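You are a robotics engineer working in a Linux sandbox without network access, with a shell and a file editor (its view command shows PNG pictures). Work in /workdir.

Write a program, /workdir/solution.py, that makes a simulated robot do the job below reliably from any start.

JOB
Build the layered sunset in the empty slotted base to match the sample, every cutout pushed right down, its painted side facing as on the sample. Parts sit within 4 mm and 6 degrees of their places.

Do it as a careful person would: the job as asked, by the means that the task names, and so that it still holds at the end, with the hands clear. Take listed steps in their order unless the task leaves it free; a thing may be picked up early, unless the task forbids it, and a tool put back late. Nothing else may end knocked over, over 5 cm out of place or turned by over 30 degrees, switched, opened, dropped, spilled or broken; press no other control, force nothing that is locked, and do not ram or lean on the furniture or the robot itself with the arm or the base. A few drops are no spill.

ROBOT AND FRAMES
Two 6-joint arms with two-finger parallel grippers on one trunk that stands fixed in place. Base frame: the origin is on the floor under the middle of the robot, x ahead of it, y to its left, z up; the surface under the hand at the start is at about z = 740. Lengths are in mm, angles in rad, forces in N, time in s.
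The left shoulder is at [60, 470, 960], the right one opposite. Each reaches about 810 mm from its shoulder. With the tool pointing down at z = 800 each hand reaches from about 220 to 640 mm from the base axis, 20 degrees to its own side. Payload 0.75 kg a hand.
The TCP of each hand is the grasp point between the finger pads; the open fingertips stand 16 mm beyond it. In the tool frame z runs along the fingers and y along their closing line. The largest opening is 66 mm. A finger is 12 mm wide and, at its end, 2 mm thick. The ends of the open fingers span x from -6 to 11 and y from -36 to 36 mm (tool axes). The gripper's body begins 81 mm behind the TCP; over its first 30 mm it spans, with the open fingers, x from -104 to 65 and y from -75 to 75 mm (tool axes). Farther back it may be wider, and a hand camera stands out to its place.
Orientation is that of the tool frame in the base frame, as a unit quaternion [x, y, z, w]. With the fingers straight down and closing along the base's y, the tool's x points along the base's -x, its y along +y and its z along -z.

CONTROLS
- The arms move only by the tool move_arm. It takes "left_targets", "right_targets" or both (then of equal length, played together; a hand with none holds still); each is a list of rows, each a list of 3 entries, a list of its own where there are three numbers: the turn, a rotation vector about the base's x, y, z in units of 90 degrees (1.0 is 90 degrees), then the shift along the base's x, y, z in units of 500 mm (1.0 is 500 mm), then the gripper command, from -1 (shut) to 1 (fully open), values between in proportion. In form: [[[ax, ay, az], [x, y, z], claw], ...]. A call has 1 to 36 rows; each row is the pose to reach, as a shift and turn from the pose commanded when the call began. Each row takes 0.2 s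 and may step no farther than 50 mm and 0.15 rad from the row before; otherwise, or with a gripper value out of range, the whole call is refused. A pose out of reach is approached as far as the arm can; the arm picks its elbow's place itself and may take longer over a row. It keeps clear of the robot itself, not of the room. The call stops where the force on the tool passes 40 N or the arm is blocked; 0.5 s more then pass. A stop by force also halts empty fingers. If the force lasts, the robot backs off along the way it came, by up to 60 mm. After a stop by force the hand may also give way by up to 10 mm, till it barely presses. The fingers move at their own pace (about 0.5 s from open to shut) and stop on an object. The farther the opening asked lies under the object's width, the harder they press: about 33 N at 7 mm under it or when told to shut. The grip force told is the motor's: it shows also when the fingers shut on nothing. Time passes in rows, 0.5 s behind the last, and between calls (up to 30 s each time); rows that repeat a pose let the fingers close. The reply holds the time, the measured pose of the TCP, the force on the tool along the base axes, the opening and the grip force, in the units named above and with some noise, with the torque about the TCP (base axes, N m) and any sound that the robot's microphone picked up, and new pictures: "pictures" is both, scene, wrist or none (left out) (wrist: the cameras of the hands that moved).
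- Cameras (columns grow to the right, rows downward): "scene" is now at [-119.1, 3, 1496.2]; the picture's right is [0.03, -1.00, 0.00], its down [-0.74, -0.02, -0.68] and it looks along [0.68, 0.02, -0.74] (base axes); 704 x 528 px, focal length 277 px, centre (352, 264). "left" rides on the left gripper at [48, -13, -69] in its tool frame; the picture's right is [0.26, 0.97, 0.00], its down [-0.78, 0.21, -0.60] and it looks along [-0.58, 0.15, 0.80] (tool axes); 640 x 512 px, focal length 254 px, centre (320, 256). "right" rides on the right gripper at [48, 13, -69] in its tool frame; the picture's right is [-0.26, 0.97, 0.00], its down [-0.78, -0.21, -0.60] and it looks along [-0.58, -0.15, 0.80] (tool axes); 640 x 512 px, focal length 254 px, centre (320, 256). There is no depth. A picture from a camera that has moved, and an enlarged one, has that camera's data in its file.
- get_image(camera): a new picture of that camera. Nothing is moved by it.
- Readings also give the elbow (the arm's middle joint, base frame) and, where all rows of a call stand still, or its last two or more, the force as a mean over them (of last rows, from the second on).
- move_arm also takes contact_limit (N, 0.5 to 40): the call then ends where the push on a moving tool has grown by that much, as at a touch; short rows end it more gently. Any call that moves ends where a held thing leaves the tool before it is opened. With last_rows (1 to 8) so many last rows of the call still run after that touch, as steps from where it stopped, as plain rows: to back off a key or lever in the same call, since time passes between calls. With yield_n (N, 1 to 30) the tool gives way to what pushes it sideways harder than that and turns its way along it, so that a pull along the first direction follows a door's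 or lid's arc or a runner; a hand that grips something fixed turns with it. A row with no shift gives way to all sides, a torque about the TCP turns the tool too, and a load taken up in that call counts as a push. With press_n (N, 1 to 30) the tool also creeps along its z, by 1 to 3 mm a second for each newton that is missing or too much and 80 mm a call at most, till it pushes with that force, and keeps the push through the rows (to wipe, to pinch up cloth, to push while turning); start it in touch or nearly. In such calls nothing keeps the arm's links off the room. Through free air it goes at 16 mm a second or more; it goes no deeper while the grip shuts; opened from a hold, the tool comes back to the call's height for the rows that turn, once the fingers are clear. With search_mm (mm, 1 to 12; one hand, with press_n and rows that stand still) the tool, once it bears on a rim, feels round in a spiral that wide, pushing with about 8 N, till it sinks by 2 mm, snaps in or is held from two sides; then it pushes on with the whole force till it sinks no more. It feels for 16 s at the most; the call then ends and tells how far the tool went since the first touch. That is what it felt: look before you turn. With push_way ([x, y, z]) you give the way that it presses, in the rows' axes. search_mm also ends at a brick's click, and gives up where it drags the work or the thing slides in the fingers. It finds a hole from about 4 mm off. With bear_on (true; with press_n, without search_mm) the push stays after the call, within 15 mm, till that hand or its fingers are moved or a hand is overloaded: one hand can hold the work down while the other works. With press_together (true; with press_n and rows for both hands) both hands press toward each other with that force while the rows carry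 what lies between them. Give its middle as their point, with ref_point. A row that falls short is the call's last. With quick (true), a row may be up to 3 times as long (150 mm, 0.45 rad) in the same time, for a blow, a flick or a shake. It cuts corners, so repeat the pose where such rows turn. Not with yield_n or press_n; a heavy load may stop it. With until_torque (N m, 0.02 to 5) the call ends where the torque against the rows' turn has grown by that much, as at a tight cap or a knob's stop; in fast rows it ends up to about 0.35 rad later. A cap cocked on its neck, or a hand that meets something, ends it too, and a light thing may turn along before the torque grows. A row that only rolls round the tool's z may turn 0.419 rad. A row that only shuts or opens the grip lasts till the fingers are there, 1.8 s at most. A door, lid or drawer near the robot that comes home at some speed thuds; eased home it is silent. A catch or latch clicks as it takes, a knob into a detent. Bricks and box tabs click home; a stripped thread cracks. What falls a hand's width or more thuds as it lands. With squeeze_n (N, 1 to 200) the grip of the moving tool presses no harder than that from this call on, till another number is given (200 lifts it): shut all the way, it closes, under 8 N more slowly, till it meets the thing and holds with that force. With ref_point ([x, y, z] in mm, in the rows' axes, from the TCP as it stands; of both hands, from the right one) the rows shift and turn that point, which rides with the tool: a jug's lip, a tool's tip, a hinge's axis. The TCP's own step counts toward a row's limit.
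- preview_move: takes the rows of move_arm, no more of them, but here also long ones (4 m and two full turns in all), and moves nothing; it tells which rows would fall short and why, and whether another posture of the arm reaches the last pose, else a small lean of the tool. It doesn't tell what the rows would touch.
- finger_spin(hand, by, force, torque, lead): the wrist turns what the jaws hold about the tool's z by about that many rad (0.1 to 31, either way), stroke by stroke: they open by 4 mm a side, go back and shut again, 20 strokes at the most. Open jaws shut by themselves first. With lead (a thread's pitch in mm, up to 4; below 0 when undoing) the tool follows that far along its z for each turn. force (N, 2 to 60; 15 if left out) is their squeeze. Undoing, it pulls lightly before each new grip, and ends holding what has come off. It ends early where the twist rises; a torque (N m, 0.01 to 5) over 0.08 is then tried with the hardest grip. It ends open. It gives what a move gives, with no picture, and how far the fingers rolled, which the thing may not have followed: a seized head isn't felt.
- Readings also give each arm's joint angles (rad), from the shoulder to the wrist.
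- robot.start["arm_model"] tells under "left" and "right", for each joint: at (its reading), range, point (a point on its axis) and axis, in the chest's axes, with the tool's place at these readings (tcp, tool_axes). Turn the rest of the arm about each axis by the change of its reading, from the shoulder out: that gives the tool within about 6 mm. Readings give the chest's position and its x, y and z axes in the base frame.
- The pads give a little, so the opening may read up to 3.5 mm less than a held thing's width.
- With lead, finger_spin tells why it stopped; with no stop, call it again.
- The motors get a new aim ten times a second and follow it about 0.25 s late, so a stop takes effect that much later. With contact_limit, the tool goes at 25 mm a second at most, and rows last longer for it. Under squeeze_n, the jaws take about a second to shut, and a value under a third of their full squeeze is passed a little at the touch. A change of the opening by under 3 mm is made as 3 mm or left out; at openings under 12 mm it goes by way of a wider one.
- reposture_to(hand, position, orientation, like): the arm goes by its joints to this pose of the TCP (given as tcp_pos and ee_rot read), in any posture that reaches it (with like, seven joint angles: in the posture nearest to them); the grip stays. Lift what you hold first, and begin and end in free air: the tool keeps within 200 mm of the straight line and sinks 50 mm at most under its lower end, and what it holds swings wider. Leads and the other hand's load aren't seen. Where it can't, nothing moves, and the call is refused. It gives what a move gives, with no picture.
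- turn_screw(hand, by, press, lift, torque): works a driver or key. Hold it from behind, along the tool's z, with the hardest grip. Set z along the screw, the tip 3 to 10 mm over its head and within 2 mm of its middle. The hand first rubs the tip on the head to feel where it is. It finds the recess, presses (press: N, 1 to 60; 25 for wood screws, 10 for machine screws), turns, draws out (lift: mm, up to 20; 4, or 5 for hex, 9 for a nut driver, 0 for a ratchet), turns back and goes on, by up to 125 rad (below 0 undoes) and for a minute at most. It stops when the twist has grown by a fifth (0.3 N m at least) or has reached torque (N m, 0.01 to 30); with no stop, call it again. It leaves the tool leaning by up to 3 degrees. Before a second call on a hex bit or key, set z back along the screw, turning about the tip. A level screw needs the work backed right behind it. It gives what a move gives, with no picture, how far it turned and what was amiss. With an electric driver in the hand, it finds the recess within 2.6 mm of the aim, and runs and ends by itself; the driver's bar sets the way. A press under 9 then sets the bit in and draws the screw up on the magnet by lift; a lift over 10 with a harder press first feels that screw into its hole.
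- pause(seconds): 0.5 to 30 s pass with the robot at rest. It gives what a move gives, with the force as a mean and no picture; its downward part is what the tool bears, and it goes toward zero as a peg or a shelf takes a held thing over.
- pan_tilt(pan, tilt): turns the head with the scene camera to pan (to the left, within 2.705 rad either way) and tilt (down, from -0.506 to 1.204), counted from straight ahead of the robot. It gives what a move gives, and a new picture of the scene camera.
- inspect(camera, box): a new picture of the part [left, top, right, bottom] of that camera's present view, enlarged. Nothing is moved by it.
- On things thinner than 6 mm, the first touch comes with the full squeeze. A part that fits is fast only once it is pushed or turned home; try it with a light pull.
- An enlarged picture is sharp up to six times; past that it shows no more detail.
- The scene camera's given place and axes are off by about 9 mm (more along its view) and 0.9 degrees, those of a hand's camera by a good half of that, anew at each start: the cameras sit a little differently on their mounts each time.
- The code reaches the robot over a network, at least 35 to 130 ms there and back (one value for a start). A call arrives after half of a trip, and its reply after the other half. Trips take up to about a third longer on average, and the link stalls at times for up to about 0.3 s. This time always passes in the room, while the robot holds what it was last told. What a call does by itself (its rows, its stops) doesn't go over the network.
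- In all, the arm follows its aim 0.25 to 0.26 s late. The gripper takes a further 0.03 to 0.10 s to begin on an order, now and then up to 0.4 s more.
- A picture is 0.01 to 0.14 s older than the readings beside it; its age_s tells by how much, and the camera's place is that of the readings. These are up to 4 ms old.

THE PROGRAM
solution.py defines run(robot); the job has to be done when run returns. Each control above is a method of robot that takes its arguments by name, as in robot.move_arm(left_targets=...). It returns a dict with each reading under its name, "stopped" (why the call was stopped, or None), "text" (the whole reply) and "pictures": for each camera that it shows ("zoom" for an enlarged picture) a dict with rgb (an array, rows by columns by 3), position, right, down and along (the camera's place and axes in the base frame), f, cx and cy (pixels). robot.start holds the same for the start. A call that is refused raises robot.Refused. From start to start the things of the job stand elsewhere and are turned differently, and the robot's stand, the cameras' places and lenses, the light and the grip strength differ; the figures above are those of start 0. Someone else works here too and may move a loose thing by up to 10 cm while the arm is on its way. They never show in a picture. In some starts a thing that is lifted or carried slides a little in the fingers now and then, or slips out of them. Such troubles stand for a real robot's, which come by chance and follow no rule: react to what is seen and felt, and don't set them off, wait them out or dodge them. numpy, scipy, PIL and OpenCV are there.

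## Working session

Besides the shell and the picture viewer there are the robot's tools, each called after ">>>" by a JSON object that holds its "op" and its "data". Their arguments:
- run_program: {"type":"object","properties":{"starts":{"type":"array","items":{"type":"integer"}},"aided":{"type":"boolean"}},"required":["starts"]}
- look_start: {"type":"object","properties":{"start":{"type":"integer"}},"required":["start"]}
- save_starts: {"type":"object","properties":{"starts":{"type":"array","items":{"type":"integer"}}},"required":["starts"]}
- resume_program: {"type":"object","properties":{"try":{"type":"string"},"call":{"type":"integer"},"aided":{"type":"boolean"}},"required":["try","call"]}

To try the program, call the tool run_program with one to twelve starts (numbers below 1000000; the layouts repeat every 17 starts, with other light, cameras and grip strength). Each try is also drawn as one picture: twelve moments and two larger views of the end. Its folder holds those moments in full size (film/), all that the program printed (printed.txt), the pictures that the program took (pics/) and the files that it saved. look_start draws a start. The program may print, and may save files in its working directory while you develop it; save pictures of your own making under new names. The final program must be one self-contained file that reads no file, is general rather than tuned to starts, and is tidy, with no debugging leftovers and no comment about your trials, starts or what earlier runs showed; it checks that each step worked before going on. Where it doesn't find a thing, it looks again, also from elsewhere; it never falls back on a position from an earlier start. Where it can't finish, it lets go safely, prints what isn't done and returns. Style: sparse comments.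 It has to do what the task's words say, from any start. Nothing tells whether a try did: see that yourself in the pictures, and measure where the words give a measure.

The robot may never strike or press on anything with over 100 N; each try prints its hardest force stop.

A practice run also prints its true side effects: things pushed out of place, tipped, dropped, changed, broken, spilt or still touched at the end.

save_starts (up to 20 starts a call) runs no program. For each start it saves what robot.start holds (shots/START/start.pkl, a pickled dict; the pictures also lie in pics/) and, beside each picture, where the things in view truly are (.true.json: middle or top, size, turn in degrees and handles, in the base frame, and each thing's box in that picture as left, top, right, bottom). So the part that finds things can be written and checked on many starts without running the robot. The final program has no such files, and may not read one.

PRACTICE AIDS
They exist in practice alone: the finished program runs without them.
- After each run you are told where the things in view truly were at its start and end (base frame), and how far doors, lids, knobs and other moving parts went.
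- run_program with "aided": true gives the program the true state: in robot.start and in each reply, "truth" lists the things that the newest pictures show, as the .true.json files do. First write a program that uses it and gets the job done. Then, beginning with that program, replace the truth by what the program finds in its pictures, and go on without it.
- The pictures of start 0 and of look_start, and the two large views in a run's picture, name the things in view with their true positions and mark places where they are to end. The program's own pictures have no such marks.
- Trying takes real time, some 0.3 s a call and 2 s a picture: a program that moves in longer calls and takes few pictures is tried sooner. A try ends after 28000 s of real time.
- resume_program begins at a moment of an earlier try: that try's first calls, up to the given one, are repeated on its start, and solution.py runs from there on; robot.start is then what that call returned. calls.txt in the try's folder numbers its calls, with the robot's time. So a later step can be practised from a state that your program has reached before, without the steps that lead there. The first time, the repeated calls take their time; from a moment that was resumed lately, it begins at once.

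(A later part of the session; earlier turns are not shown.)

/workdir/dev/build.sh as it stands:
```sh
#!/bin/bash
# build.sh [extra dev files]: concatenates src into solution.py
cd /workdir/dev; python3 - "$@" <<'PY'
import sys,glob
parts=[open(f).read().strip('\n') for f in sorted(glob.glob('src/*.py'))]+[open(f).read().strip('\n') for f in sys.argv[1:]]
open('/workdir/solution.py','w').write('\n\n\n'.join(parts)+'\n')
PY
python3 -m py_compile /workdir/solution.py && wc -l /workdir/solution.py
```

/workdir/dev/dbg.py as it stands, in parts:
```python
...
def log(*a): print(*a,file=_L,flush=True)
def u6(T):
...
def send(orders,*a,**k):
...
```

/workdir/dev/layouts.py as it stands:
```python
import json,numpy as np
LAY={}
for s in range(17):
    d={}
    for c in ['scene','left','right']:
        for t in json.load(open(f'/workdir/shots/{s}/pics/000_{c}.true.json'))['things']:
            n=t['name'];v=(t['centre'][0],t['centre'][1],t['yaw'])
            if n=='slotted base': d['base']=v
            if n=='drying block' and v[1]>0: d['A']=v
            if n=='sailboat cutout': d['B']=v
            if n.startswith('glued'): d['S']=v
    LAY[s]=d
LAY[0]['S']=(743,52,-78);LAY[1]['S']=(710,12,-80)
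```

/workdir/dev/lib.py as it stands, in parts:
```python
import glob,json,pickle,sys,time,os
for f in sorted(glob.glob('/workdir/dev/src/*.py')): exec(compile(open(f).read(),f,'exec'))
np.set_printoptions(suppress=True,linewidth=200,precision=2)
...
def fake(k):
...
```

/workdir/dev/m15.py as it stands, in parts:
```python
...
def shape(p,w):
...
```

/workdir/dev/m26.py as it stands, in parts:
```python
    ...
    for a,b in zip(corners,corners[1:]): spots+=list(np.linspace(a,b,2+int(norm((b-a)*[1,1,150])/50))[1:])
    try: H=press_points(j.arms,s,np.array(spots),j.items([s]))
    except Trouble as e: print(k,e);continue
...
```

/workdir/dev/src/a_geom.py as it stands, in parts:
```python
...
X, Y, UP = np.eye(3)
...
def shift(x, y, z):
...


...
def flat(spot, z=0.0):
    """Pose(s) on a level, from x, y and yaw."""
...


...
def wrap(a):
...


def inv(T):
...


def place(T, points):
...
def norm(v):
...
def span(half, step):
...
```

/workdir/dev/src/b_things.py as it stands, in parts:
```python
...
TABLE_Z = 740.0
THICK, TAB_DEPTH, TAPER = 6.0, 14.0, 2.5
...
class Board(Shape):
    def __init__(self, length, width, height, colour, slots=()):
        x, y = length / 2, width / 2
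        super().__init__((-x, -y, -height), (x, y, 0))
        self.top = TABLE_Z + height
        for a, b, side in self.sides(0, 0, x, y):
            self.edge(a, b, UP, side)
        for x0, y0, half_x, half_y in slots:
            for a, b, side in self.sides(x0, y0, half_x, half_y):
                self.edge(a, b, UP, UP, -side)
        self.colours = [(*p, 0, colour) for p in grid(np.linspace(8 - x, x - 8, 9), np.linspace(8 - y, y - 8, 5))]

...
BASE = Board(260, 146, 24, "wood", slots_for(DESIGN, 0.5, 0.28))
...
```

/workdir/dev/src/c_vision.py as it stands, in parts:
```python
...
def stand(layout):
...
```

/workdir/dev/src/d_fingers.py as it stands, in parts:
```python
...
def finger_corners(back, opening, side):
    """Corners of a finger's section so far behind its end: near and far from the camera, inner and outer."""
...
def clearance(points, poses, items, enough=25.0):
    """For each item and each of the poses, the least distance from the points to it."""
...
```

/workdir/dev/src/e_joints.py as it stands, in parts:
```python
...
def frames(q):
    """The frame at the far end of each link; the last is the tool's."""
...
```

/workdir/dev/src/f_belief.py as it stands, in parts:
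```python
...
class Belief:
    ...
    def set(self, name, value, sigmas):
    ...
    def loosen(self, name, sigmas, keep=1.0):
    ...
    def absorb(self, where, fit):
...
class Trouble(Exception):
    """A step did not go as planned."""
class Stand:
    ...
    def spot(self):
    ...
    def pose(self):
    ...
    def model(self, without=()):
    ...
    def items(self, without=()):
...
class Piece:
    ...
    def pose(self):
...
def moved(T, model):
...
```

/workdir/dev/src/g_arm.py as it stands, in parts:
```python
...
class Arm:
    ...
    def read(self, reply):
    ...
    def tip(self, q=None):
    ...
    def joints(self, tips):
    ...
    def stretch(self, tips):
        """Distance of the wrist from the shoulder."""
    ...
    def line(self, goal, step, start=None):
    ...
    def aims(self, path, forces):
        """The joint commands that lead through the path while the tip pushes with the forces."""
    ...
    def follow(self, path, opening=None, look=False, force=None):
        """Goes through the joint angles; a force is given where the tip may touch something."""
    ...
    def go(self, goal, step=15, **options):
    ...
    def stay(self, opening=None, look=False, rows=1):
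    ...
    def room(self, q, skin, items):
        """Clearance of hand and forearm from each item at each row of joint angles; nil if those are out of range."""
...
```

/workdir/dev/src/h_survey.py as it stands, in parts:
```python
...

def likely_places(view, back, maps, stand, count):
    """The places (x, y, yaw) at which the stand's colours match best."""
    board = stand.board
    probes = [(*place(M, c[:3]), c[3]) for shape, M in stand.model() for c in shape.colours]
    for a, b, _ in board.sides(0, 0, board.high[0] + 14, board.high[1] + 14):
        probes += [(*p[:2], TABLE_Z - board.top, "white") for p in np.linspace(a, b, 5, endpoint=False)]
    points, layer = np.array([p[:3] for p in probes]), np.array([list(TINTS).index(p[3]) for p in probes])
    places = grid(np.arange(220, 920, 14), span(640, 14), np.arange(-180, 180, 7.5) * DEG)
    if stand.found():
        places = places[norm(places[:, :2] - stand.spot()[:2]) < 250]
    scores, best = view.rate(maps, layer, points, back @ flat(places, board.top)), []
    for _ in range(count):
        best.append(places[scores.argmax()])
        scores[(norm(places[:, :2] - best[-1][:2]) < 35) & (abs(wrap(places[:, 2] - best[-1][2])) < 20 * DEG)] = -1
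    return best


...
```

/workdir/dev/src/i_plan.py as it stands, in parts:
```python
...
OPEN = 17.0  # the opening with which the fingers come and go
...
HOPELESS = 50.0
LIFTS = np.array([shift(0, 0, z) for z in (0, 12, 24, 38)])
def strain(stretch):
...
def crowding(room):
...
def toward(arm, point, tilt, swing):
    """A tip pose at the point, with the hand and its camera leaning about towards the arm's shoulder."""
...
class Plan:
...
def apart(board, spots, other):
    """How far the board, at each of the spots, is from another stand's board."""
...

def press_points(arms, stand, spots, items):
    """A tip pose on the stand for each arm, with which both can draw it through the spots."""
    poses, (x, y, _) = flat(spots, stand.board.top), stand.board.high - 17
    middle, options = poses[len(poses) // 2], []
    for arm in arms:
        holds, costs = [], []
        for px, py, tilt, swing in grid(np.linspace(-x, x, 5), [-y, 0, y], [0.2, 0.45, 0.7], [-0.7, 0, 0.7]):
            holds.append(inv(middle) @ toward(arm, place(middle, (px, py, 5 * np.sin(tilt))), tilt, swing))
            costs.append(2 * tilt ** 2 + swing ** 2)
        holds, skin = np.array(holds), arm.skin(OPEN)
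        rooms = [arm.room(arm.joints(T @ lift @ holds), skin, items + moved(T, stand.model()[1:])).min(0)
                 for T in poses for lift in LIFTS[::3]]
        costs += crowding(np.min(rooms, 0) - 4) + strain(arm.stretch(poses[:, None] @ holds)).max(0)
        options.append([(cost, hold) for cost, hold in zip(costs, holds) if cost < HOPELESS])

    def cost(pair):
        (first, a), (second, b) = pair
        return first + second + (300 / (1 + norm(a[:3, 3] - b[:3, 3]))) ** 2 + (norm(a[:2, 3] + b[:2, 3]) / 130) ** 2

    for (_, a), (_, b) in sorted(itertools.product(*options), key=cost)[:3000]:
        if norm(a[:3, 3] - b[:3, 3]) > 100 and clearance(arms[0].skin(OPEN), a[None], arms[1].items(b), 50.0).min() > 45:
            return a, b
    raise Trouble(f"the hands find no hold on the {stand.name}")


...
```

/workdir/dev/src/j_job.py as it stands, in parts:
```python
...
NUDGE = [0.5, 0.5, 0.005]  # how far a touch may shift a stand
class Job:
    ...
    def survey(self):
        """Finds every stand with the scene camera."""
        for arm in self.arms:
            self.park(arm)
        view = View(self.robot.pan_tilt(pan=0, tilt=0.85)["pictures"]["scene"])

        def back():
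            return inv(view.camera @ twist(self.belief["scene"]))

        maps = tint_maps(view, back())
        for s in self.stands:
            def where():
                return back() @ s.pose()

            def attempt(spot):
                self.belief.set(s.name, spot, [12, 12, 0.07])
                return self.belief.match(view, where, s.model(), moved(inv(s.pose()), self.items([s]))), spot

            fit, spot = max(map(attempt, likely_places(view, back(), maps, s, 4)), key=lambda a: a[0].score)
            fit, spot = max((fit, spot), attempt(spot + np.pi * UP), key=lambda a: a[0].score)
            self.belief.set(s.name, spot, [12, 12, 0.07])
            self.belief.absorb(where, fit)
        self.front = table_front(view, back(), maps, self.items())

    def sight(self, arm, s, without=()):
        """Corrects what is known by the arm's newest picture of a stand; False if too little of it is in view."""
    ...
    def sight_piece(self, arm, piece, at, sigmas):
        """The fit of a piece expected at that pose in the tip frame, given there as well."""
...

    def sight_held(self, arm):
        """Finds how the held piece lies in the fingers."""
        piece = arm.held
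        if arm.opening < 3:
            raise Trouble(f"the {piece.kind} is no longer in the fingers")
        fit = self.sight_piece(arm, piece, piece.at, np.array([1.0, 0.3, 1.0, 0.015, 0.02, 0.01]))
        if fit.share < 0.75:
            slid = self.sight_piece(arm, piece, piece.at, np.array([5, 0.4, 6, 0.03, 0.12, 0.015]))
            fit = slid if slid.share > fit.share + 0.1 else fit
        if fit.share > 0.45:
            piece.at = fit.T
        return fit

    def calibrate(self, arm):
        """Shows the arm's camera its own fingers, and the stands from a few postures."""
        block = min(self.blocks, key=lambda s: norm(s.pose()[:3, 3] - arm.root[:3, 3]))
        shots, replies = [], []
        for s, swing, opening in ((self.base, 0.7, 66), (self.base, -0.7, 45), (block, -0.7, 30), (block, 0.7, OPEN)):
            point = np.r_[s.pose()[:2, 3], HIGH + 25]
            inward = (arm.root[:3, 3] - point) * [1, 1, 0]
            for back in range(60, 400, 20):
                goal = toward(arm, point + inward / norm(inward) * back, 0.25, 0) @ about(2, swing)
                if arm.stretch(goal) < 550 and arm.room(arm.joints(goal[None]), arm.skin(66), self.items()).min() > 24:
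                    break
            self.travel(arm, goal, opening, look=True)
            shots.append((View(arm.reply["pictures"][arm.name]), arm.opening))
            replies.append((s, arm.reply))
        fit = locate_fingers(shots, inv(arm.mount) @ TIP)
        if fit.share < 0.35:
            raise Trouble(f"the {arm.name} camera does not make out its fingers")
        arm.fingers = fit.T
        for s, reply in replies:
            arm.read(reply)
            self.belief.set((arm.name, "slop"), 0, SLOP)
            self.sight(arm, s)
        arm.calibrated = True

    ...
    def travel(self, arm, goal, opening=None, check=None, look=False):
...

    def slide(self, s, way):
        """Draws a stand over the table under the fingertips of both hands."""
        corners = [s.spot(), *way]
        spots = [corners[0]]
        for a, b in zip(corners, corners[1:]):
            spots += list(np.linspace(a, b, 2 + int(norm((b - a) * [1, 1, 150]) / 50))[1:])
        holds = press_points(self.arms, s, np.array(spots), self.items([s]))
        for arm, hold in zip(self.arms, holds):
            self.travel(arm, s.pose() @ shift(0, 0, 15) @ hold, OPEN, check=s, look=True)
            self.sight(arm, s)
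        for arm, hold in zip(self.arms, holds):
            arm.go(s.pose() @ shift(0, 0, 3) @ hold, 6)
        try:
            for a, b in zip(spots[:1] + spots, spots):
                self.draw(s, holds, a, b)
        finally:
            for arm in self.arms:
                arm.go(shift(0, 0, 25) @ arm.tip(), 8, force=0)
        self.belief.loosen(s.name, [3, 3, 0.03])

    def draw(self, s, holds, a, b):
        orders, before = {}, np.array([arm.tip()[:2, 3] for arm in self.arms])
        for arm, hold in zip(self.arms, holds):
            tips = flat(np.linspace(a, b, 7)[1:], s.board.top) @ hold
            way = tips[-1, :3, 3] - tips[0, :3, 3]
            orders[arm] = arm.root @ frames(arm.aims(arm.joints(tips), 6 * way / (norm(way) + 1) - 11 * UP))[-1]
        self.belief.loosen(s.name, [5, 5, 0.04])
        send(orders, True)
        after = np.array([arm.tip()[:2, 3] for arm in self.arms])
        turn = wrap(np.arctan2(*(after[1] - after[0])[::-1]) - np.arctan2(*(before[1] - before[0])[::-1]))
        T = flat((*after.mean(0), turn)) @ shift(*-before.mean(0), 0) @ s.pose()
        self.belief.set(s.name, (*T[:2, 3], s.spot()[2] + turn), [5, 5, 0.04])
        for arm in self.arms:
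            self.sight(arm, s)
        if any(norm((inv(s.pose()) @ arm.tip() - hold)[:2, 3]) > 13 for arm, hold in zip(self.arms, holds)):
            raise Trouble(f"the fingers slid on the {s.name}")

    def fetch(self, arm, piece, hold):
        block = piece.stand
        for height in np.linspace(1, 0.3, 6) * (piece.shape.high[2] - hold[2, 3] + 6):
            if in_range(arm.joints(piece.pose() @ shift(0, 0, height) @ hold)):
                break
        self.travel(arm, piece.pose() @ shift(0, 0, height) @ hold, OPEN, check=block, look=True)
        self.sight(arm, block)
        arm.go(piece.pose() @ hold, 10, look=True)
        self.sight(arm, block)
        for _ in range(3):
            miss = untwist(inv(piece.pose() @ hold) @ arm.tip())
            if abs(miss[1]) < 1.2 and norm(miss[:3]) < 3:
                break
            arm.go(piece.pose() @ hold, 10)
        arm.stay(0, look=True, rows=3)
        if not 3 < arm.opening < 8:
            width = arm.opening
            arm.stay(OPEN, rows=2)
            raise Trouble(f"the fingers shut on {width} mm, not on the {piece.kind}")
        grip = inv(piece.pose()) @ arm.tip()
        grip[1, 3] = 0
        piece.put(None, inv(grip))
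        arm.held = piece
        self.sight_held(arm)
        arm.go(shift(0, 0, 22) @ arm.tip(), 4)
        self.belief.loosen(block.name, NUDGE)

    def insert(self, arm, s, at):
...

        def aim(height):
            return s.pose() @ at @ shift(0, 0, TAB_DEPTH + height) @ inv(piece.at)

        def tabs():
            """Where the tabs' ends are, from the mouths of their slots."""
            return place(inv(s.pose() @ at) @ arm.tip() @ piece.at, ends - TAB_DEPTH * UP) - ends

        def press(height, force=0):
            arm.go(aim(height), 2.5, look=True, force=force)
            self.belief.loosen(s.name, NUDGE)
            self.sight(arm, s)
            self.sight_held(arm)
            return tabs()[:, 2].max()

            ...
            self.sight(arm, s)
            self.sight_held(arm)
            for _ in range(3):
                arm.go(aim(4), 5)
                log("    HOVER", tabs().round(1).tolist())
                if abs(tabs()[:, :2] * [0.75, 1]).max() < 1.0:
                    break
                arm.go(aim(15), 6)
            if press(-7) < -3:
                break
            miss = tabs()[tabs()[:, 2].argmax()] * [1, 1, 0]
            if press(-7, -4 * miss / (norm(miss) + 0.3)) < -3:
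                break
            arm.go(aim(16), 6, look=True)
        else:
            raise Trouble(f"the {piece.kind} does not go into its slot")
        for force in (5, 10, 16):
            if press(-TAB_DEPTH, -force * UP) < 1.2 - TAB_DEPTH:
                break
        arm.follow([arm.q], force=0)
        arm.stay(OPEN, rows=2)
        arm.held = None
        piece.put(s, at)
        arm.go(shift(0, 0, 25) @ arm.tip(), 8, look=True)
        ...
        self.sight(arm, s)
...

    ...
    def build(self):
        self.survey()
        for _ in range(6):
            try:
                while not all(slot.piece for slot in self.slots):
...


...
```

View /workdir/pics/a.png

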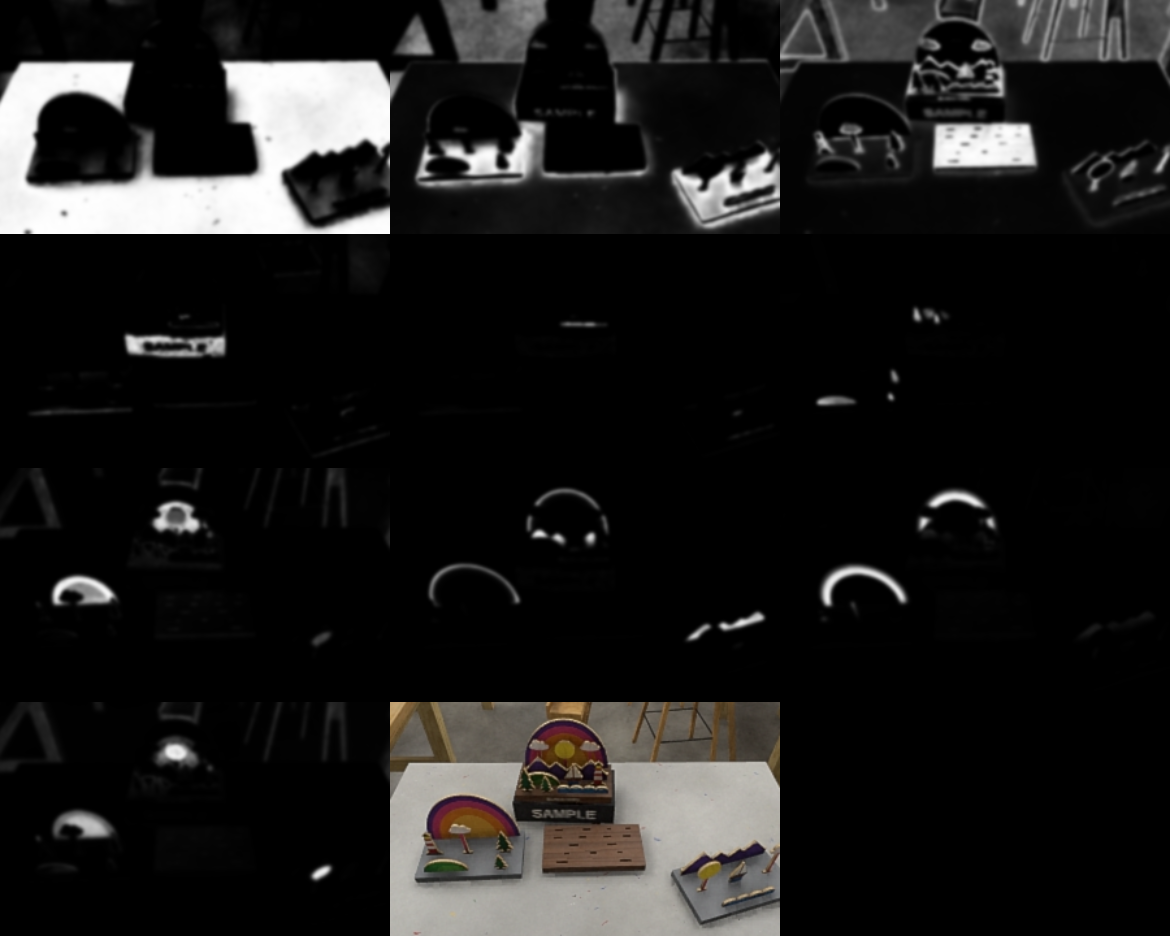

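```bash
cd /workdir/dev; cat > ed.py <<'E'
def sub(f,a,b):
    f='/workdir/dev/'+(f if f.endswith('.py') else 'src/'+{'a':'a_geom','b':'b_things','c':'c_vision','d':'d_fingers','e':'e_joints','f':'f_belief','g':'g_arm','h':'h_survey','i':'i_plan','j':'j_job'}[f]+'.py')
    s=open(f).read();assert s.count(a)==1,(f,a,s.count(a));open(f,'w').write(s.replace(a,b))
def between(f,a,b,new):
    f='/workdir/dev/'+(f if f.endswith('.py') else 'src/'+{'a':'a_geom','b':'b_things','c':'c_vision','d':'d_fingers','e':'e_joints','f':'f_belief','g':'g_arm','h':'h_survey','i':'i_plan','j':'j_job'}[f]+'.py')
    s=open(f).read();assert s.count(a)==1,(f,a,s.count(a));i=s.index(a);j=s.index(b,i+1) if b else len(s);open(f,'w').write(s[:i]+new+s[j:])
E
python3 - <<'E'
from ed import *
sub('h','def likely_places(view, back, maps, stand, count):\n    """The places (x, y, yaw) at which the stand\'s colours match best."""',
 'def likely_places(view, back, maps, stand, others, count):\n    """The places (x, y, yaw) off the other stands at which the stand\'s colours match best."""')
sub('h','for shape, M in stand.model() for c in shape.colours]','for shape, M in stand.model() for c in shape.colours\n              if shape is board or shape is not BASE]')
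sub('h','''    scores, best =''','''    for other in others:
        places = places[apart(board, places, other) > -30]
    scores, best =''')
sub('j','''        for s in self.stands:
            def where():
                return back() @ s.pose()
''','''        for k, s in enumerate(self.stands):
            def where():
                return back() @ s.pose()
''')
sub('j','likely_places(view, back(), maps, s, 4)','likely_places(view, back(), maps, s, self.stands[:k], 4)')
sub('j','''            self.belief.set(s.name, spot, [12, 12, 0.07])
            self.belief.absorb(where, fit)
''','''            self.belief.set(s.name, spot, [12, 12, 0.07])
            log("  scene", s.name, round(fit.share, 2))
            if fit.share < 0.4:
                raise Trouble(f"the {s.name} is not to be seen")
            self.belief.absorb(where, fit)
''')
between('j','    def sight_held','    def calibrate','''    def sight_held(self, arm):
        """Finds how the held piece lies in the fingers: as it was taken, unless it shows that it has slid."""
        piece = arm.held
        if arm.opening < 3:
            raise Trouble(f"the {piece.kind} is no longer in the fingers")
        fit = self.sight_piece(arm, piece, piece.taken, np.array([0.3, 0.25, 0.2, 0.012, 0.004, 0.008]))
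        slid = self.sight_piece(arm, piece, piece.at, np.array([4, 0.3, 5, 0.02, 0.1, 0.01]))
        log("    scores %.2f %.2f" % (fit.score, slid.score), u6(inv(fit.T) @ slid.T))
        if slid.score > fit.score + 0.06 and slid.share > 0.5:
            piece.taken, fit = slid.T, slid
        if fit.share > 0.45:
            piece.at = fit.T

''')
sub('j','''        arm.held = piece
        self.sight_held(arm)
''','''        arm.held, piece.taken = piece, piece.at
''')
sub('j','''        arm.stay(0, look=True, rows=3)
''','''        arm.stay(0, rows=3)
''')
between('j','        def aim(height):','        def tabs():','''        def aim(height, aside=(0, 0)):
            return s.pose() @ at @ shift(*aside, TAB_DEPTH + height) @ inv(piece.at)

''')
between('j','        def press(height','            self.belief.loosen(s.name, NUDGE)','''        def press(path, force=0):
            arm.follow(path, look=True, force=force)
''')
between('j','            if press(-7) < -3:','        arm.follow([arm.q], force=0)','''            if press(arm.line(aim(-7), 2.5)) < -3:
                break
            miss = tabs()[tabs()[:, 2].argmax(), :2]
            spiral = [(r * np.cos(t), 0.8 * r * np.sin(t)) for r, t in zip(np.linspace(0, 3, 12), attempt + np.arange(12))]
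            if press(arm.joints(np.array([aim(-6, spot - miss) for spot in spiral]))) < -3:
                break
            arm.go(aim(16), 6, look=True)
        else:
            raise Trouble(f"the {piece.kind} does not go into its slot")
        for force in (5, 10, 16):
            if press(arm.line(aim(-TAB_DEPTH), 2.5), -force * UP) < 1.5 - TAB_DEPTH:
                break
''')
sub('j','''        holds = press_points(self.arms, s, np.array(spots), self.items([s]))
''','''        while not (holds := press_points(self.arms, s, np.array(spots), self.items([s]))):
            spots.pop()
            if len(spots) < 2:
                raise Trouble(f"the hands find no hold on the {s.name}")
''')
sub('i','''    raise Trouble(f"the hands find no hold on the {stand.name}")
''','')
sub('i','draw it through the spots."""','draw it through the spots; or None."""')
E
./build.sh dbg.py
```

```text
1539 /workdir/solution.py
```

>>> {"op": "run_program", "data": {"starts": [8,0], "aided": true}}

```text
start 8: the program ran to its end; ended at 325 s after 90 calls; force stops 0; side effects: none; picture: runs/019_start8/film.png
truly, at the start (base frame, mm): slotted base middle [529.0, -12.0, 752.0], turned 92.0 degrees; sky panel middle [561.0, 302.0, 828.0], turned -87.0 degrees; lighthouse cutout middle [502.0, 394.0, 793.0], turned -87.0 degrees; cloud cutout middle [506.0, 309.0, 804.0], turned -87.0 degrees; tall pine cutout middle [510.0, 214.0, 791.0], turned -87.0 degrees; hill cutout middle [449.0, 352.0, 773.0], turned -87.0 degrees; short pine cutout middle [455.0, 217.0, 779.0], turned -87.0 degrees; mountain cutout middle [467.0, -337.0, 788.0], turned -73.0 degrees; sun cutout middle [387.0, -267.0, 804.0], turned -73.0 degrees; sailboat cutout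 middle [414.0, -353.0, 788.0], turned -73.0 degrees; cloud cutout middle [441.0, -439.0, 804.0], turned -73.0 degrees; wave cutout middle [362.0, -370.0, 763.0], turned -73.0 degrees; drying block middle [506.0, 299.0, 750.0], turned -87.0 degrees; glued sunset sample middle [713.0, 64.0, 862.0], turned -92.0 degrees; drying block middle [414.0, -353.0, 750.0], turned -73.0 degrees
truly, at the end (base frame, mm): slotted base middle [490.0, -4.0, 752.0], turned 95.0 degrees; sky panel middle [561.0, 302.0, 828.0], turned -87.0 degrees; lighthouse cutout middle [502.0, 394.0, 793.0], turned -87.0 degrees; cloud cutout middle [506.0, 309.0, 804.0], turned -87.0 degrees; tall pine cutout middle [510.0, 214.0, 791.0], turned -87.0 degrees; hill cutout middle [449.0, 352.0, 773.0], turned -87.0 degrees; short pine cutout middle [455.0, 217.0, 779.0], turned -87.0 degrees; mountain cutout middle [467.0, -337.0, 788.0], turned -73.0 degrees; sun cutout middle [387.0, -267.0, 804.0], turned -73.0 degrees; sailboat cutout middle [414.0, -353.0, 788.0], turned -73.0 degrees; cloud cutout middle [441.0, -439.0, 804.0], turned -73.0 degrees; wave cutout middle [362.0, -370.0, 763.0], turned -73.0 degrees; drying block middle [414.0, -353.0, 750.0], turned -73.0 degrees
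Looking again: the fingers slid on the base
Looking again: the base is not where it was
Looking again: the base is not where it was
Looking again: the base is not where it was
Looking again: the base is not where it was
Looking again: the fingers slid on the base
calls 90 cpu 67 placed 0

start 0: the program ran to its end; ended at 330 s after 90 calls; force stops 0; side effects: none; picture: runs/019_start0/film.png
truly, at the start (base frame, mm): slotted base middle [442.0, -63.0, 752.0], turned -15.0 degrees; sky panel middle [484.0, 275.0, 828.0], turned -96.0 degrees; lighthouse cutout middle [439.0, 375.0, 793.0], turned -96.0 degrees; cloud cutout middle [430.0, 291.0, 804.0], turned -96.0 degrees; tall pine cutout middle [420.0, 196.0, 791.0], turned -96.0 degrees; hill cutout middle [380.0, 341.0, 773.0], turned -96.0 degrees; short pine cutout middle [366.0, 207.0, 779.0], turned -96.0 degrees; mountain cutout middle [550.0, -345.0, 788.0], turned -87.0 degrees; sun cutout middle [490.0, -258.0, 804.0], turned -87.0 degrees; sailboat cutout middle [495.0, -348.0, 788.0], turned -87.0 degrees; cloud cutout middle [499.0, -437.0, 804.0], turned -87.0 degrees; wave cutout middle [440.0, -350.0, 763.0], turned -87.0 degrees; drying block middle [429.0, 281.0, 750.0], turned -96.0 degrees; drying block middle [495.0, -348.0, 750.0], turned -87.0 degrees
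truly, at the end (base frame, mm): slotted base middle [434.0, -65.0, 752.0], turned -18.0 degrees; sky panel middle [484.0, 275.0, 828.0], turned -96.0 degrees; lighthouse cutout middle [439.0, 375.0, 793.0], turned -96.0 degrees; cloud cutout middle [430.0, 291.0, 804.0], turned -96.0 degrees; tall pine cutout middle [420.0, 196.0, 791.0], turned -96.0 degrees; hill cutout middle [380.0, 341.0, 773.0], turned -96.0 degrees; short pine cutout middle [366.0, 207.0, 779.0], turned -96.0 degrees; mountain cutout middle [550.0, -345.0, 788.0], turned -87.0 degrees; sun cutout middle [490.0, -258.0, 804.0], turned -87.0 degrees; sailboat cutout middle [495.0, -348.0, 788.0], turned -87.0 degrees; cloud cutout middle [499.0, -437.0, 804.0], turned -87.0 degrees; wave cutout middle [440.0, -350.0, 763.0], turned -87.0 degrees; drying block middle [429.0, 281.0, 750.0], turned -96.0 degrees; drying block middle [495.0, -348.0, 750.0], turned -87.0 degrees
Looking again: the base is not where it was
Looking again: the base is not where it was
Looking again: the base is not where it was
Looking again: the base is not where it was
Looking again: the base is not where it was
Looking again: the base is not where it was
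calls 90 cpu 66 placed 0
```

```bash
cd /workdir; for s in 8 0; do sed -n '/SLIDE/,$p' runs/019_start$s/log.txt | grep -vE "scene|SURVEY" | cut -c1-190 | head -34; done; ls runs/019_start8/o*.jpg | tr '\n' ' ' | cut -c1-600
```

```text
SLIDE [530.3 -10.5  91.5] -> [278.3  45.5  91.5]
  #13 l n14 miss [-3.6 -2.1 -4.3] [ -7  -6  25   2 -14  -1] [-1  1 -1 -1 -1  1] 
   #13 sight base 0.97 n321 [ 0.4  0.6 -0.4 -0.  -0.  -0. ]
  #14 l n10 miss [ 3.1 -0.7  1.9] [  2   2 -10   0   0   5] [ 1  1  1 -1 -1  1] 
   #14 sight base 0.97 n251 [ 0.1  0.8 -0.4 -0.1  0.  -0.1]
  #15 r n13 miss [-0.4 -1.2  8.3] [ -1 -11  -9  -2  16  -6] [ 1  1 -1  1  1 -1] 
   #15 sight base 0.95 n300 [ 1.3  0.7  0.1  0.1 -0.   0.1]
  #16 r n10 miss [ 1.1 -0.   2.9] [  1  -8   7  -9 -12   6] [ 1  1  1  1 -1 -1] 
   #16 sight base 0.91 n265 [ 0.2 -0.   0.1 -0.1 -0.1  0. ]
  #17 l n3 miss [ 1.2 -0.2  2.2] [ 1 -2 -5  0  3 -8] [-1  1  1 -1 -1 -1] 
  #18 r n3 miss [-0.5  2.2  0.3] [ 3  2 -4  0  1  3] [ 1  1 -1  1 -1 -1] 
   #19 sight base 0.96 n240 [ 0.7 -1.5  0.3 -0.  -0.  -0.5]
   #19 sight base 0.87 n206 [-0.1  0.  -0.   0.  -0.   0.1]
  #19 draw lag [-0.2  0.4  0.2] ([113.0, 0.0], [1.1, 1.2, -0.1], [-3.2, 2.0, 12.6]) ([-113.0, -0.0], [-0.5, 1.0, 0.3], [0.8, 2.5, 12.1])
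   #20 sight base 0.84 n125 [ -1.3 -31.8  -0.   -0.1   0.   -0.8]
   #20 sight base 0.64 n117 [-0.2 -0.8  0.   0.  -0.  -0. ]
TROUBLE #20 the fingers slid on the base
  #20 draw lag [26.   0.8  0.8] ([113.0, 0.0], [9.4, 34.7, 0.0], [7.5, -3.9, 8.5]) ([-113.0, -0.0], [-7.3, 31.0, 0.4], [8.1, 0.9, 12.9])
  #21 l n4 miss [-3.2  3.2 -2.7] [ 0 -1 10  1  5  3] [-1 -1 -1  1  1 -1] 
  #22 r n4 miss [-2.5  1.7 -6.4] [ 5 15 -9  0  7  4] [ 1 -1 -1 -1  1  1] 
SLID [514.2  -0.4  92.2]
  #23 l n24 miss [ 2.1 -1.5 -4. ] [ -9   2  12   1 -18 -12] [ 1 -1  1  1  1 -1] 
  #24 r n25 miss [ 3.1  2.  -1. ] [12 11 -4 -2 -5 14] [-1 -1  1 -1  1  1] 
SLIDE [513.4  -7.6  92.3] -> [275.4  48.4  92.3]
  #26 l n14 miss [2.3 0.3 5.4] [  5  18 -52  -6  40   4] [-1  1 -1 -1 -1  1] 
   #26 sight base 0.98 n326 [-0.3 -0.1  0.6 -0.   0.   0. ]
  #27 l n10 miss [ 0.8  2.5 -1.2] [  3 -10  25   2 -26   7] [-1  1  1 -1 -1  1] 
   #27 sight base 0.98 n245 [ 0.3  0.5 -0.4 -0.  -0.1 -0.1]
  #28 r n14 miss [-2.7 -0.8  2.2] [  1 -12  14   2  -3 -12] [ 1  1 -1  1 -1 -1] 
   #28 sight base 0.95 n303 [ 0.1  0.1 -0.3  0.  -0.   0.1]
  #29 r n10 miss [ 0.6 -0.5  0. ] [ 0  0  0 -8 -2  9] [ 1  1  1  1 -1 -1] 
   #29 sight base 0.92 n259 [ 0.1  0.2 -0.1 -0.  -0.   0. ]
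  #30 l n2 miss [-1.3  3.4 -2.4] [ 4  5 -4 -2 16 -3] [-1  1 -1 -1  1 -1] 
  #31 r n3 miss [-1.3  1.2 -1.3] [ 3  2  0 -2 -1  2] [ 1  1  1  1 -1 -1] 
SLIDE [442.5 -69.4 -15.4] -> [344.5 -41.4 -45.4]
  #13 l n15 miss [-0.3 -0.2  3.2] [ 0 -2 -8 -4 11  0] [-1  1 -1  1 -1 -1] 
   #13 sight base 0.94 n288 [-0.6 -1.   0.6 -0.2 -0.  -0. ]
  #14 l n10 miss [-0.7  0.   1.9] [ -2  -8  11  14 -12 -14] [-1  1  1  1 -1 -1] 
   #14 sight base 0.99 n231 [-1.  -1.1  0.1 -0.1  0.  -0.1]
  #15 r n15 miss [ 2.   1.3 -2.8] [  0  12 -11  -1   1  -1] [ 1  1 -1  1  1 -1] 
   #15 sight base 0.97 n347 [ 0.   0.3 -0.2 -0.   0.  -0. ]
  #16 r n10 miss [1.7 0.5 3.4] [  1 -10   8  -5 -13   3] [ 1  1  1  1 -1 -1] 
   #16 sight base 0.99 n336 [-0.3  0.  -0.   0.1 -0.1  0. ]
  #17 l n3 miss [-2.1  1.3 -1.5] [-2  0  4 -3  2 -9] [-1  1 -1 -1 -1 -1] 
  #18 r n3 miss [-1.6 -1.7 -2.6] [ -4   1   7  10  -2 -15] [ 1  1 -1  1 -1 -1] 
   #19 sight base 0.98 n180 [-0.1 -1.5 -0.3 -0.   0.  -0.4]
   #19 sight base 0.99 n273 [ 0.1 -0.  -0.2  0.  -0.   0. ]
  #19 draw lag [ 0.2  0.6 -0. ] ([-113.0, 56.0], [-2.6, 1.3, 0.2], [-3.1, 4.4, 12.8]) ([56.0, -56.0], [-0.9, -0.2, 0.0], [-5.5, -4.5, 16.1])
TROUBLE #20 the base is not where it was
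   #20 sight base 0.40 n41 [  9.6 -10.5   1.8  -0.1  -0.3   2.2]
  #20 draw lag [-4.7  6.  -2.6] ([-113.0, 56.0], [-13.5, 8.5, -21.3], [1.1, -4.6, -2.0]) ([56.0, -56.0], [10.1, -7.4, -0.0], [8.6, 2.2, 8.6])
  #21 l n4 miss [ 1.   2.3 -0.1] [  3  -1   0   4   7 -12] [ 1 -1  1 -1  1  1] 
  #22 r n4 miss [-0.8 -1.3 -2.5] [-1  3  4 -1 -2  1] [ 1 -1 -1 -1  1  1] 
SLID [413.4 -56.3 -25.5]
  #23 l n26 miss [ 3.4 -1.6  0.7] [-6  9 -8 -3 -4 -8] [ 1 -1  1 -1  1  1] 
  #24 r n24 miss [1.  0.2 0.4] [ 9  2 -3 -7 -1  6] [-1 -1  1 -1  1  1] 
SLIDE [439.5 -69.8 -16.1] -> [341.5 -41.8 -46.1]
  #26 l n15 miss [-1.8  5.3  2. ] [  3 -15  14  -3   8   5] [-1  1 -1  1 -1 -1] 
   #26 sight base 0.95 n288 [ 0.3  0.3 -0.2 -0.   0.   0.1]
  #27 l n10 miss [ 1.3 -1.4  0.9] [ 1  1 -3  2 -4 -1] [-1  1  1  1 -1 -1] 
   #27 sight base 0.96 n226 [-0.3 -0.1  0.3  0.   0.  -0.1]
  #28 r n13 miss [ 3.7 -3.1 -0.9] [-11   5  -6   7   1 -15] [ 1  1 -1  1 -1 -1] 
   #28 sight base 0.98 n351 [ 0.4  0.3  0.  -0.   0.   0. ]
  #29 r n10 miss [1.8 0.2 3. ] [-1 -4 -2 -3  0 10] [ 1  1  1  1 -1 -1] 
   #29 sight base 1.00 n346 [ 0.2 -0.2  0.2  0.  -0.  -0. ]
  #30 l n3 miss [-0.8 -0.8 -1. ] [  0   4  -5 -16   4  10] [-1  1  1  1 -1 -1] 
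  #31 r n3 miss [-0.9 -1.4  1.3] [-2 -8 12  3 -5 -6] [ 1  1  1  1 -1 -1] 
   #32 sight base 0.99 n189 [ 0.9 -1.2 -0.1 -0.  -0.   0.1]
runs/019_start8/o007l.jpg runs/019_start8/o012r.jpg runs/019_start8/o013l.jpg runs/019_start8/o014l.jpg runs/019_start8/o015r.jpg runs/019_start8/o016r.jpg runs/019_start8/o019l.jpg runs/019_start8/o019r.jpg runs/019_start8/o020l.jpg runs/019_start8/o020r.jpg runs/019_start8/o026l.jpg runs/019_start8/o027l.jpg runs/019_start8/o028r.jpg runs/019_start8/o029r.jpg runs/019_start8/o032l.jpg runs/019_start8/o032r.jpg runs/019_start8/o033l.jpg runs/019_start8/o039l.jpg runs/019_start8/o040l.jpg runs/019_start8/o041r.jpg runs/019_start8/o042r.jpg runs/019_start8/o045l.jpg runs/019_start8/o045r.jpg ru
```

```bash
cd /workdir/dev; python3 - <<'E'
from ed import *
sub('b','''        self.top = TABLE_Z + height
''','''        self.top, self.slots = TABLE_Z + height, slots
''')
between('i','def press_points','    def cost(pair)','''def notches(arms, stand, spots, items):
    """For each arm a pose of its shut fingertips in a slot, with which both can draw the stand through the spots."""
    poses = flat(spots, stand.board.top)
    middle, options = poses[len(poses) // 2], []
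    for arm in arms:
        holds, costs = [], []
        for (x, y, half, _), tilt, swing in itertools.product(stand.board.slots, (0.45, 0.7), span(0.8, 0.4)):
            if half > 7:
                holds.append(inv(middle) @ toward(arm, place(middle, (x, y, 0)), tilt, swing) @ shift(-5, 0, 0))
                costs.append(tilt + swing ** 2)
        holds, skin = np.array(holds), arm.skin(0)
        rooms = [arm.room(arm.joints(T @ lift @ holds), skin, items + moved(T, stand.model()[1:])).min(0)
                 for T in poses for lift in LIFTS[::3]]
        costs += crowding(np.min(rooms, 0) - 4) + strain(arm.stretch(poses[:, None] @ holds)).max(0)
        options.append([(cost, hold) for cost, hold in zip(costs, holds) if cost < HOPELESS])

''')
sub('i','''        return first + second + (300 / (1 + norm(a[:3, 3] - b[:3, 3]))) ** 2 + (norm(a[:2, 3] + b[:2, 3]) / 130) ** 2
''','''        return first + second + (300 / (1 + norm(a[:3, 3] - b[:3, 3]))) ** 2
''')
sub('i','> 100 and clearance(arms[0].skin(OPEN)','> 90 and clearance(arms[0].skin(0)')
between('j','    def slide(self','    def fetch(','''    def slide(self, s, way):
        """Draws a stand over the table with the fingertips of both hands in its slots."""
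        corners = [s.spot(), *way]
        spots = [corners[0]]
        for a, b in zip(corners, corners[1:]):
            spots += list(np.linspace(a, b, 2 + int(norm((b - a) * [1, 1, 150]) / 40))[1:])
        while not (holds := notches(self.arms, s, np.array(spots), self.items([s]))):
            spots.pop()
            if len(spots) < 2:
                raise Trouble(f"the hands find no hold on the {s.name}")
        for arm, hold in zip(self.arms, holds):
            self.travel(arm, s.pose() @ shift(0, 0, 15) @ hold, 0, check=s, look=True)
            self.sight(arm, s)
        try:
            for arm, hold in zip(self.arms, holds):
                self.hook(arm, s, hold)
            for a, b in zip(spots, spots[1:]):
                self.draw(s, holds, a, b)
        finally:
            for arm in self.arms:
                arm.go(shift(0, 0, 25) @ arm.tip(), 8, force=0)
        self.belief.loosen(s.name, [3, 3, 0.03])

    def hook(self, arm, s, hold):
        for aside in (0, 1.5, -1.5, 3, -3):
            arm.go(s.pose() @ shift(0, 0, 4) @ hold, 5)
            arm.go(s.pose() @ shift(0, aside, -2) @ hold, 2, look=True, force=-4 * UP)
            self.belief.loosen(s.name, NUDGE)
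            self.sight(arm, s)
            log("    HOOK", (inv(s.pose()) @ arm.tip() - hold)[:3, 3], arm.reply[arm.name + "_force"], hold[:3, 1].round(2).tolist())
            if (inv(s.pose()) @ arm.tip() - hold)[2, 3] < -0.9:
                return
            arm.go(s.pose() @ shift(0, 0, 15) @ hold, 6)
        raise Trouble(f"the fingertips find no slot in the {s.name}")

    def draw(self, s, holds, a, b):
        orders, before = {}, np.array([arm.tip()[:2, 3] for arm in self.arms])
        for arm, hold in zip(self.arms, holds):
            tips = flat(np.linspace(a, b, 7)[1:], s.board.top - 2) @ hold
            way = tips[-1, :3, 3] - tips[0, :3, 3]
            orders[arm] = arm.root @ frames(arm.aims(arm.joints(tips), 3 * way / (norm(way) + 1) - 7 * UP))[-1]
        self.belief.loosen(s.name, [5, 5, 0.04])
        send(orders, True)
        after = np.array([arm.tip()[:2, 3] for arm in self.arms])
        turn = wrap(np.arctan2(*(after[1] - after[0])[::-1]) - np.arctan2(*(before[1] - before[0])[::-1]))
        T = flat((*after.mean(0), turn)) @ shift(*-before.mean(0), 0) @ s.pose()
        self.belief.set(s.name, (*T[:2, 3], s.spot()[2] + turn), [6, 6, 0.05])
        for arm in self.arms:
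            self.sight(arm, s)
        if any((abs(inv(s.pose()) @ arm.tip() - hold)[:3, 3] > [22, 8, 8]).any() for arm, hold in zip(self.arms, holds)):
            raise Trouble(f"the fingertips slid off the {s.name}")

''')
sub('j','for _ in range(6):\n            try:','for _ in range(3):\n            try:')
E
sed -i 's/press_points(/notches(/; s/,j.items(\[s\]))$/,j.items([s])) or ()/; s#/50))#/40))#' m26.py; python3 - <<'E'
exec(open('lib.py').read())
a=fake(0).arms[0];T=toward(a,np.array([400,0,764.]),.45,0)@shift(-5,0,0)
print(place(T,finger_corners(0,0,1)))
E
python3 m26.py $(seq 0 16); ./build.sh dbg.py
```

```text
[[400.1    0.07 764.  ]
 [401.64   1.18 764.  ]
 [405.36  -7.21 768.34]
 [406.9   -6.09 768.34]]
0 5 [([-76.0, 54.0], 26, 472), ([95.0, -25.0], 26, 496)] 0.2
1 5 [([-77.0, 59.0], 26, 434), ([88.0, -28.0], 26, 492)] 0.2
2 7 [([-75.0, 56.0], 26, 397), ([91.0, -52.0], 40, 511)] 0.3
3 3 [([91.0, -52.0], 26, 459), ([-84.0, 53.0], 26, 462)] 0.2
4 3 [([90.0, -51.0], 26, 364), ([-84.0, 54.0], 26, 503)] 0.1
5 7 [([-102.0, -55.0], 40, 534), ([76.0, 53.0], 26, 511)] 0.3
6 3 [([84.0, 55.0], 26, 503), ([-96.0, -52.0], 26, 494)] 0.2
7 5 [([-99.0, -52.0], 26, 388), ([76.0, 56.0], 26, 441)] 0.2
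8 9 [([76.0, 57.0], 26, 528), ([-97.0, -60.0], 40, 511)] 0.5
9 5 [([83.0, 52.0], 26, 489), ([-88.0, -26.0], 26, 422)] 0.3
10 5 [([-75.0, 56.0], 26, 419), ([93.0, -24.0], 26, 488)] 0.3
11 5 [([88.0, -31.0], 26, 386), ([-96.0, -60.0], 26, 489)] 0.3
12 3 [([-101.0, -52.0], 26, 424), ([77.0, 52.0], 26, 405)] 0.2
13 5 [([-102.0, -55.0], 26, 471), ([79.0, 52.0], 26, 547)] 0.3
14 5 [([87.0, -52.0], 26, 438), ([-82.0, 52.0], 40, 542)] 0.3
15 7 [] 0.3
16 5 [([-100.0, -52.0], 26, 448), ([76.0, 58.0], 26, 399)] 0.3
1552 /workdir/solution.py
```

>>> {"op": "run_program", "data": {"starts": [8,0], "aided": true}}

```text
start 8: the program ran to its end; ended at 695 s after 254 calls; force stops 0; side effects: none; picture: runs/020_start8/film.png
truly, at the start (base frame, mm): slotted base middle [529.0, -12.0, 752.0], turned 92.0 degrees; sky panel middle [561.0, 302.0, 828.0], turned -87.0 degrees; lighthouse cutout middle [502.0, 394.0, 793.0], turned -87.0 degrees; cloud cutout middle [506.0, 309.0, 804.0], turned -87.0 degrees; tall pine cutout middle [510.0, 214.0, 791.0], turned -87.0 degrees; hill cutout middle [449.0, 352.0, 773.0], turned -87.0 degrees; short pine cutout middle [455.0, 217.0, 779.0], turned -87.0 degrees; mountain cutout middle [467.0, -337.0, 788.0], turned -73.0 degrees; sun cutout middle [387.0, -267.0, 804.0], turned -73.0 degrees; sailboat cutout middle [414.0, -353.0, 788.0], turned -73.0 degrees; cloud cutout middle [441.0, -439.0, 804.0], turned -73.0 degrees; wave cutout middle [362.0, -370.0, 763.0], turned -73.0 degrees; drying block middle [506.0, 299.0, 750.0], turned -87.0 degrees; glued sunset sample middle [713.0, 64.0, 862.0], turned -92.0 degrees; drying block middle [414.0, -353.0, 750.0], turned -73.0 degrees
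truly, at the end (base frame, mm): slotted base middle [329.0, 32.0, 752.0], turned 85.0 degrees; sky panel middle [273.0, 37.0, 832.0], turned 85.0 degrees; lighthouse cutout middle [364.0, 122.0, 797.0], turned 85.0 degrees; cloud cutout middle [306.0, 102.0, 808.0], turned 86.0 degrees; tall pine cutout middle [377.0, -70.0, 795.0], turned 85.0 degrees; hill cutout middle [351.0, -36.0, 777.0], turned 85.0 degrees; short pine cutout middle [381.0, -19.0, 783.0], turned 86.0 degrees; mountain cutout middle [329.0, 32.0, 792.0], turned 85.0 degrees; sun cutout middle [301.0, 35.0, 808.0], turned 85.0 degrees; sailboat cutout middle [359.0, 56.0, 792.0], turned 86.0 degrees; cloud cutout middle [295.0, -33.0, 808.0], turned 86.0 degrees; wave cutout middle [389.0, 80.0, 767.0], turned 86.0 degrees; drying block middle [413.0, -353.0, 750.0], turned -72.0 degrees
Looking again: the fingertips slid off the base
calls 254 cpu 86 placed 11

start 0: the program ran to its end; ended at 733 s after 286 calls; force stops 0; side effects: none; picture: runs/020_start0/film.png
truly, at the start (base frame, mm): slotted base middle [442.0, -63.0, 752.0], turned -15.0 degrees; sky panel middle [484.0, 275.0, 828.0], turned -96.0 degrees; lighthouse cutout middle [439.0, 375.0, 793.0], turned -96.0 degrees; cloud cutout middle [430.0, 291.0, 804.0], turned -96.0 degrees; tall pine cutout middle [420.0, 196.0, 791.0], turned -96.0 degrees; hill cutout middle [380.0, 341.0, 773.0], turned -96.0 degrees; short pine cutout middle [366.0, 207.0, 779.0], turned -96.0 degrees; mountain cutout middle [550.0, -345.0, 788.0], turned -87.0 degrees; sun cutout middle [490.0, -258.0, 804.0], turned -87.0 degrees; sailboat cutout middle [495.0, -348.0, 788.0], turned -87.0 degrees; cloud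 cutout middle [499.0, -437.0, 804.0], turned -87.0 degrees; wave cutout middle [440.0, -350.0, 763.0], turned -87.0 degrees; drying block middle [429.0, 281.0, 750.0], turned -96.0 degrees; drying block middle [495.0, -348.0, 750.0], turned -87.0 degrees
truly, at the end (base frame, mm): slotted base middle [341.0, -35.0, 752.0], turned -60.0 degrees; sky panel middle [389.0, -7.0, 832.0], turned -60.0 degrees; lighthouse cutout middle [363.0, -129.0, 797.0], turned -60.0 degrees; cloud cutout middle [331.0, 37.0, 808.0], turned -60.0 degrees; tall pine cutout middle [243.0, 22.0, 795.0], turned -60.0 degrees; hill cutout middle [283.0, 8.0, 777.0], turned -60.0 degrees; short pine cutout middle [269.0, -23.0, 783.0], turned -60.0 degrees; mountain cutout middle [341.0, -35.0, 792.0], turned -60.0 degrees; sun cutout middle [365.0, -21.0, 808.0], turned -60.0 degrees; sailboat cutout middle [330.0, -72.0, 792.0], turned -60.0 degrees; cloud cutout middle [399.0, -80.0, 808.0], turned -60.0 degrees; wave cutout middle [319.0, -108.0, 767.0], turned -60.0 degrees; drying block middle [492.0, -348.0, 750.0], turned -87.0 degrees; drying block middle [428.0, 281.0, 750.0], turned -96.0 degrees
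Looking again: the fingertips slid off the base
calls 286 cpu 92 placed 11
```

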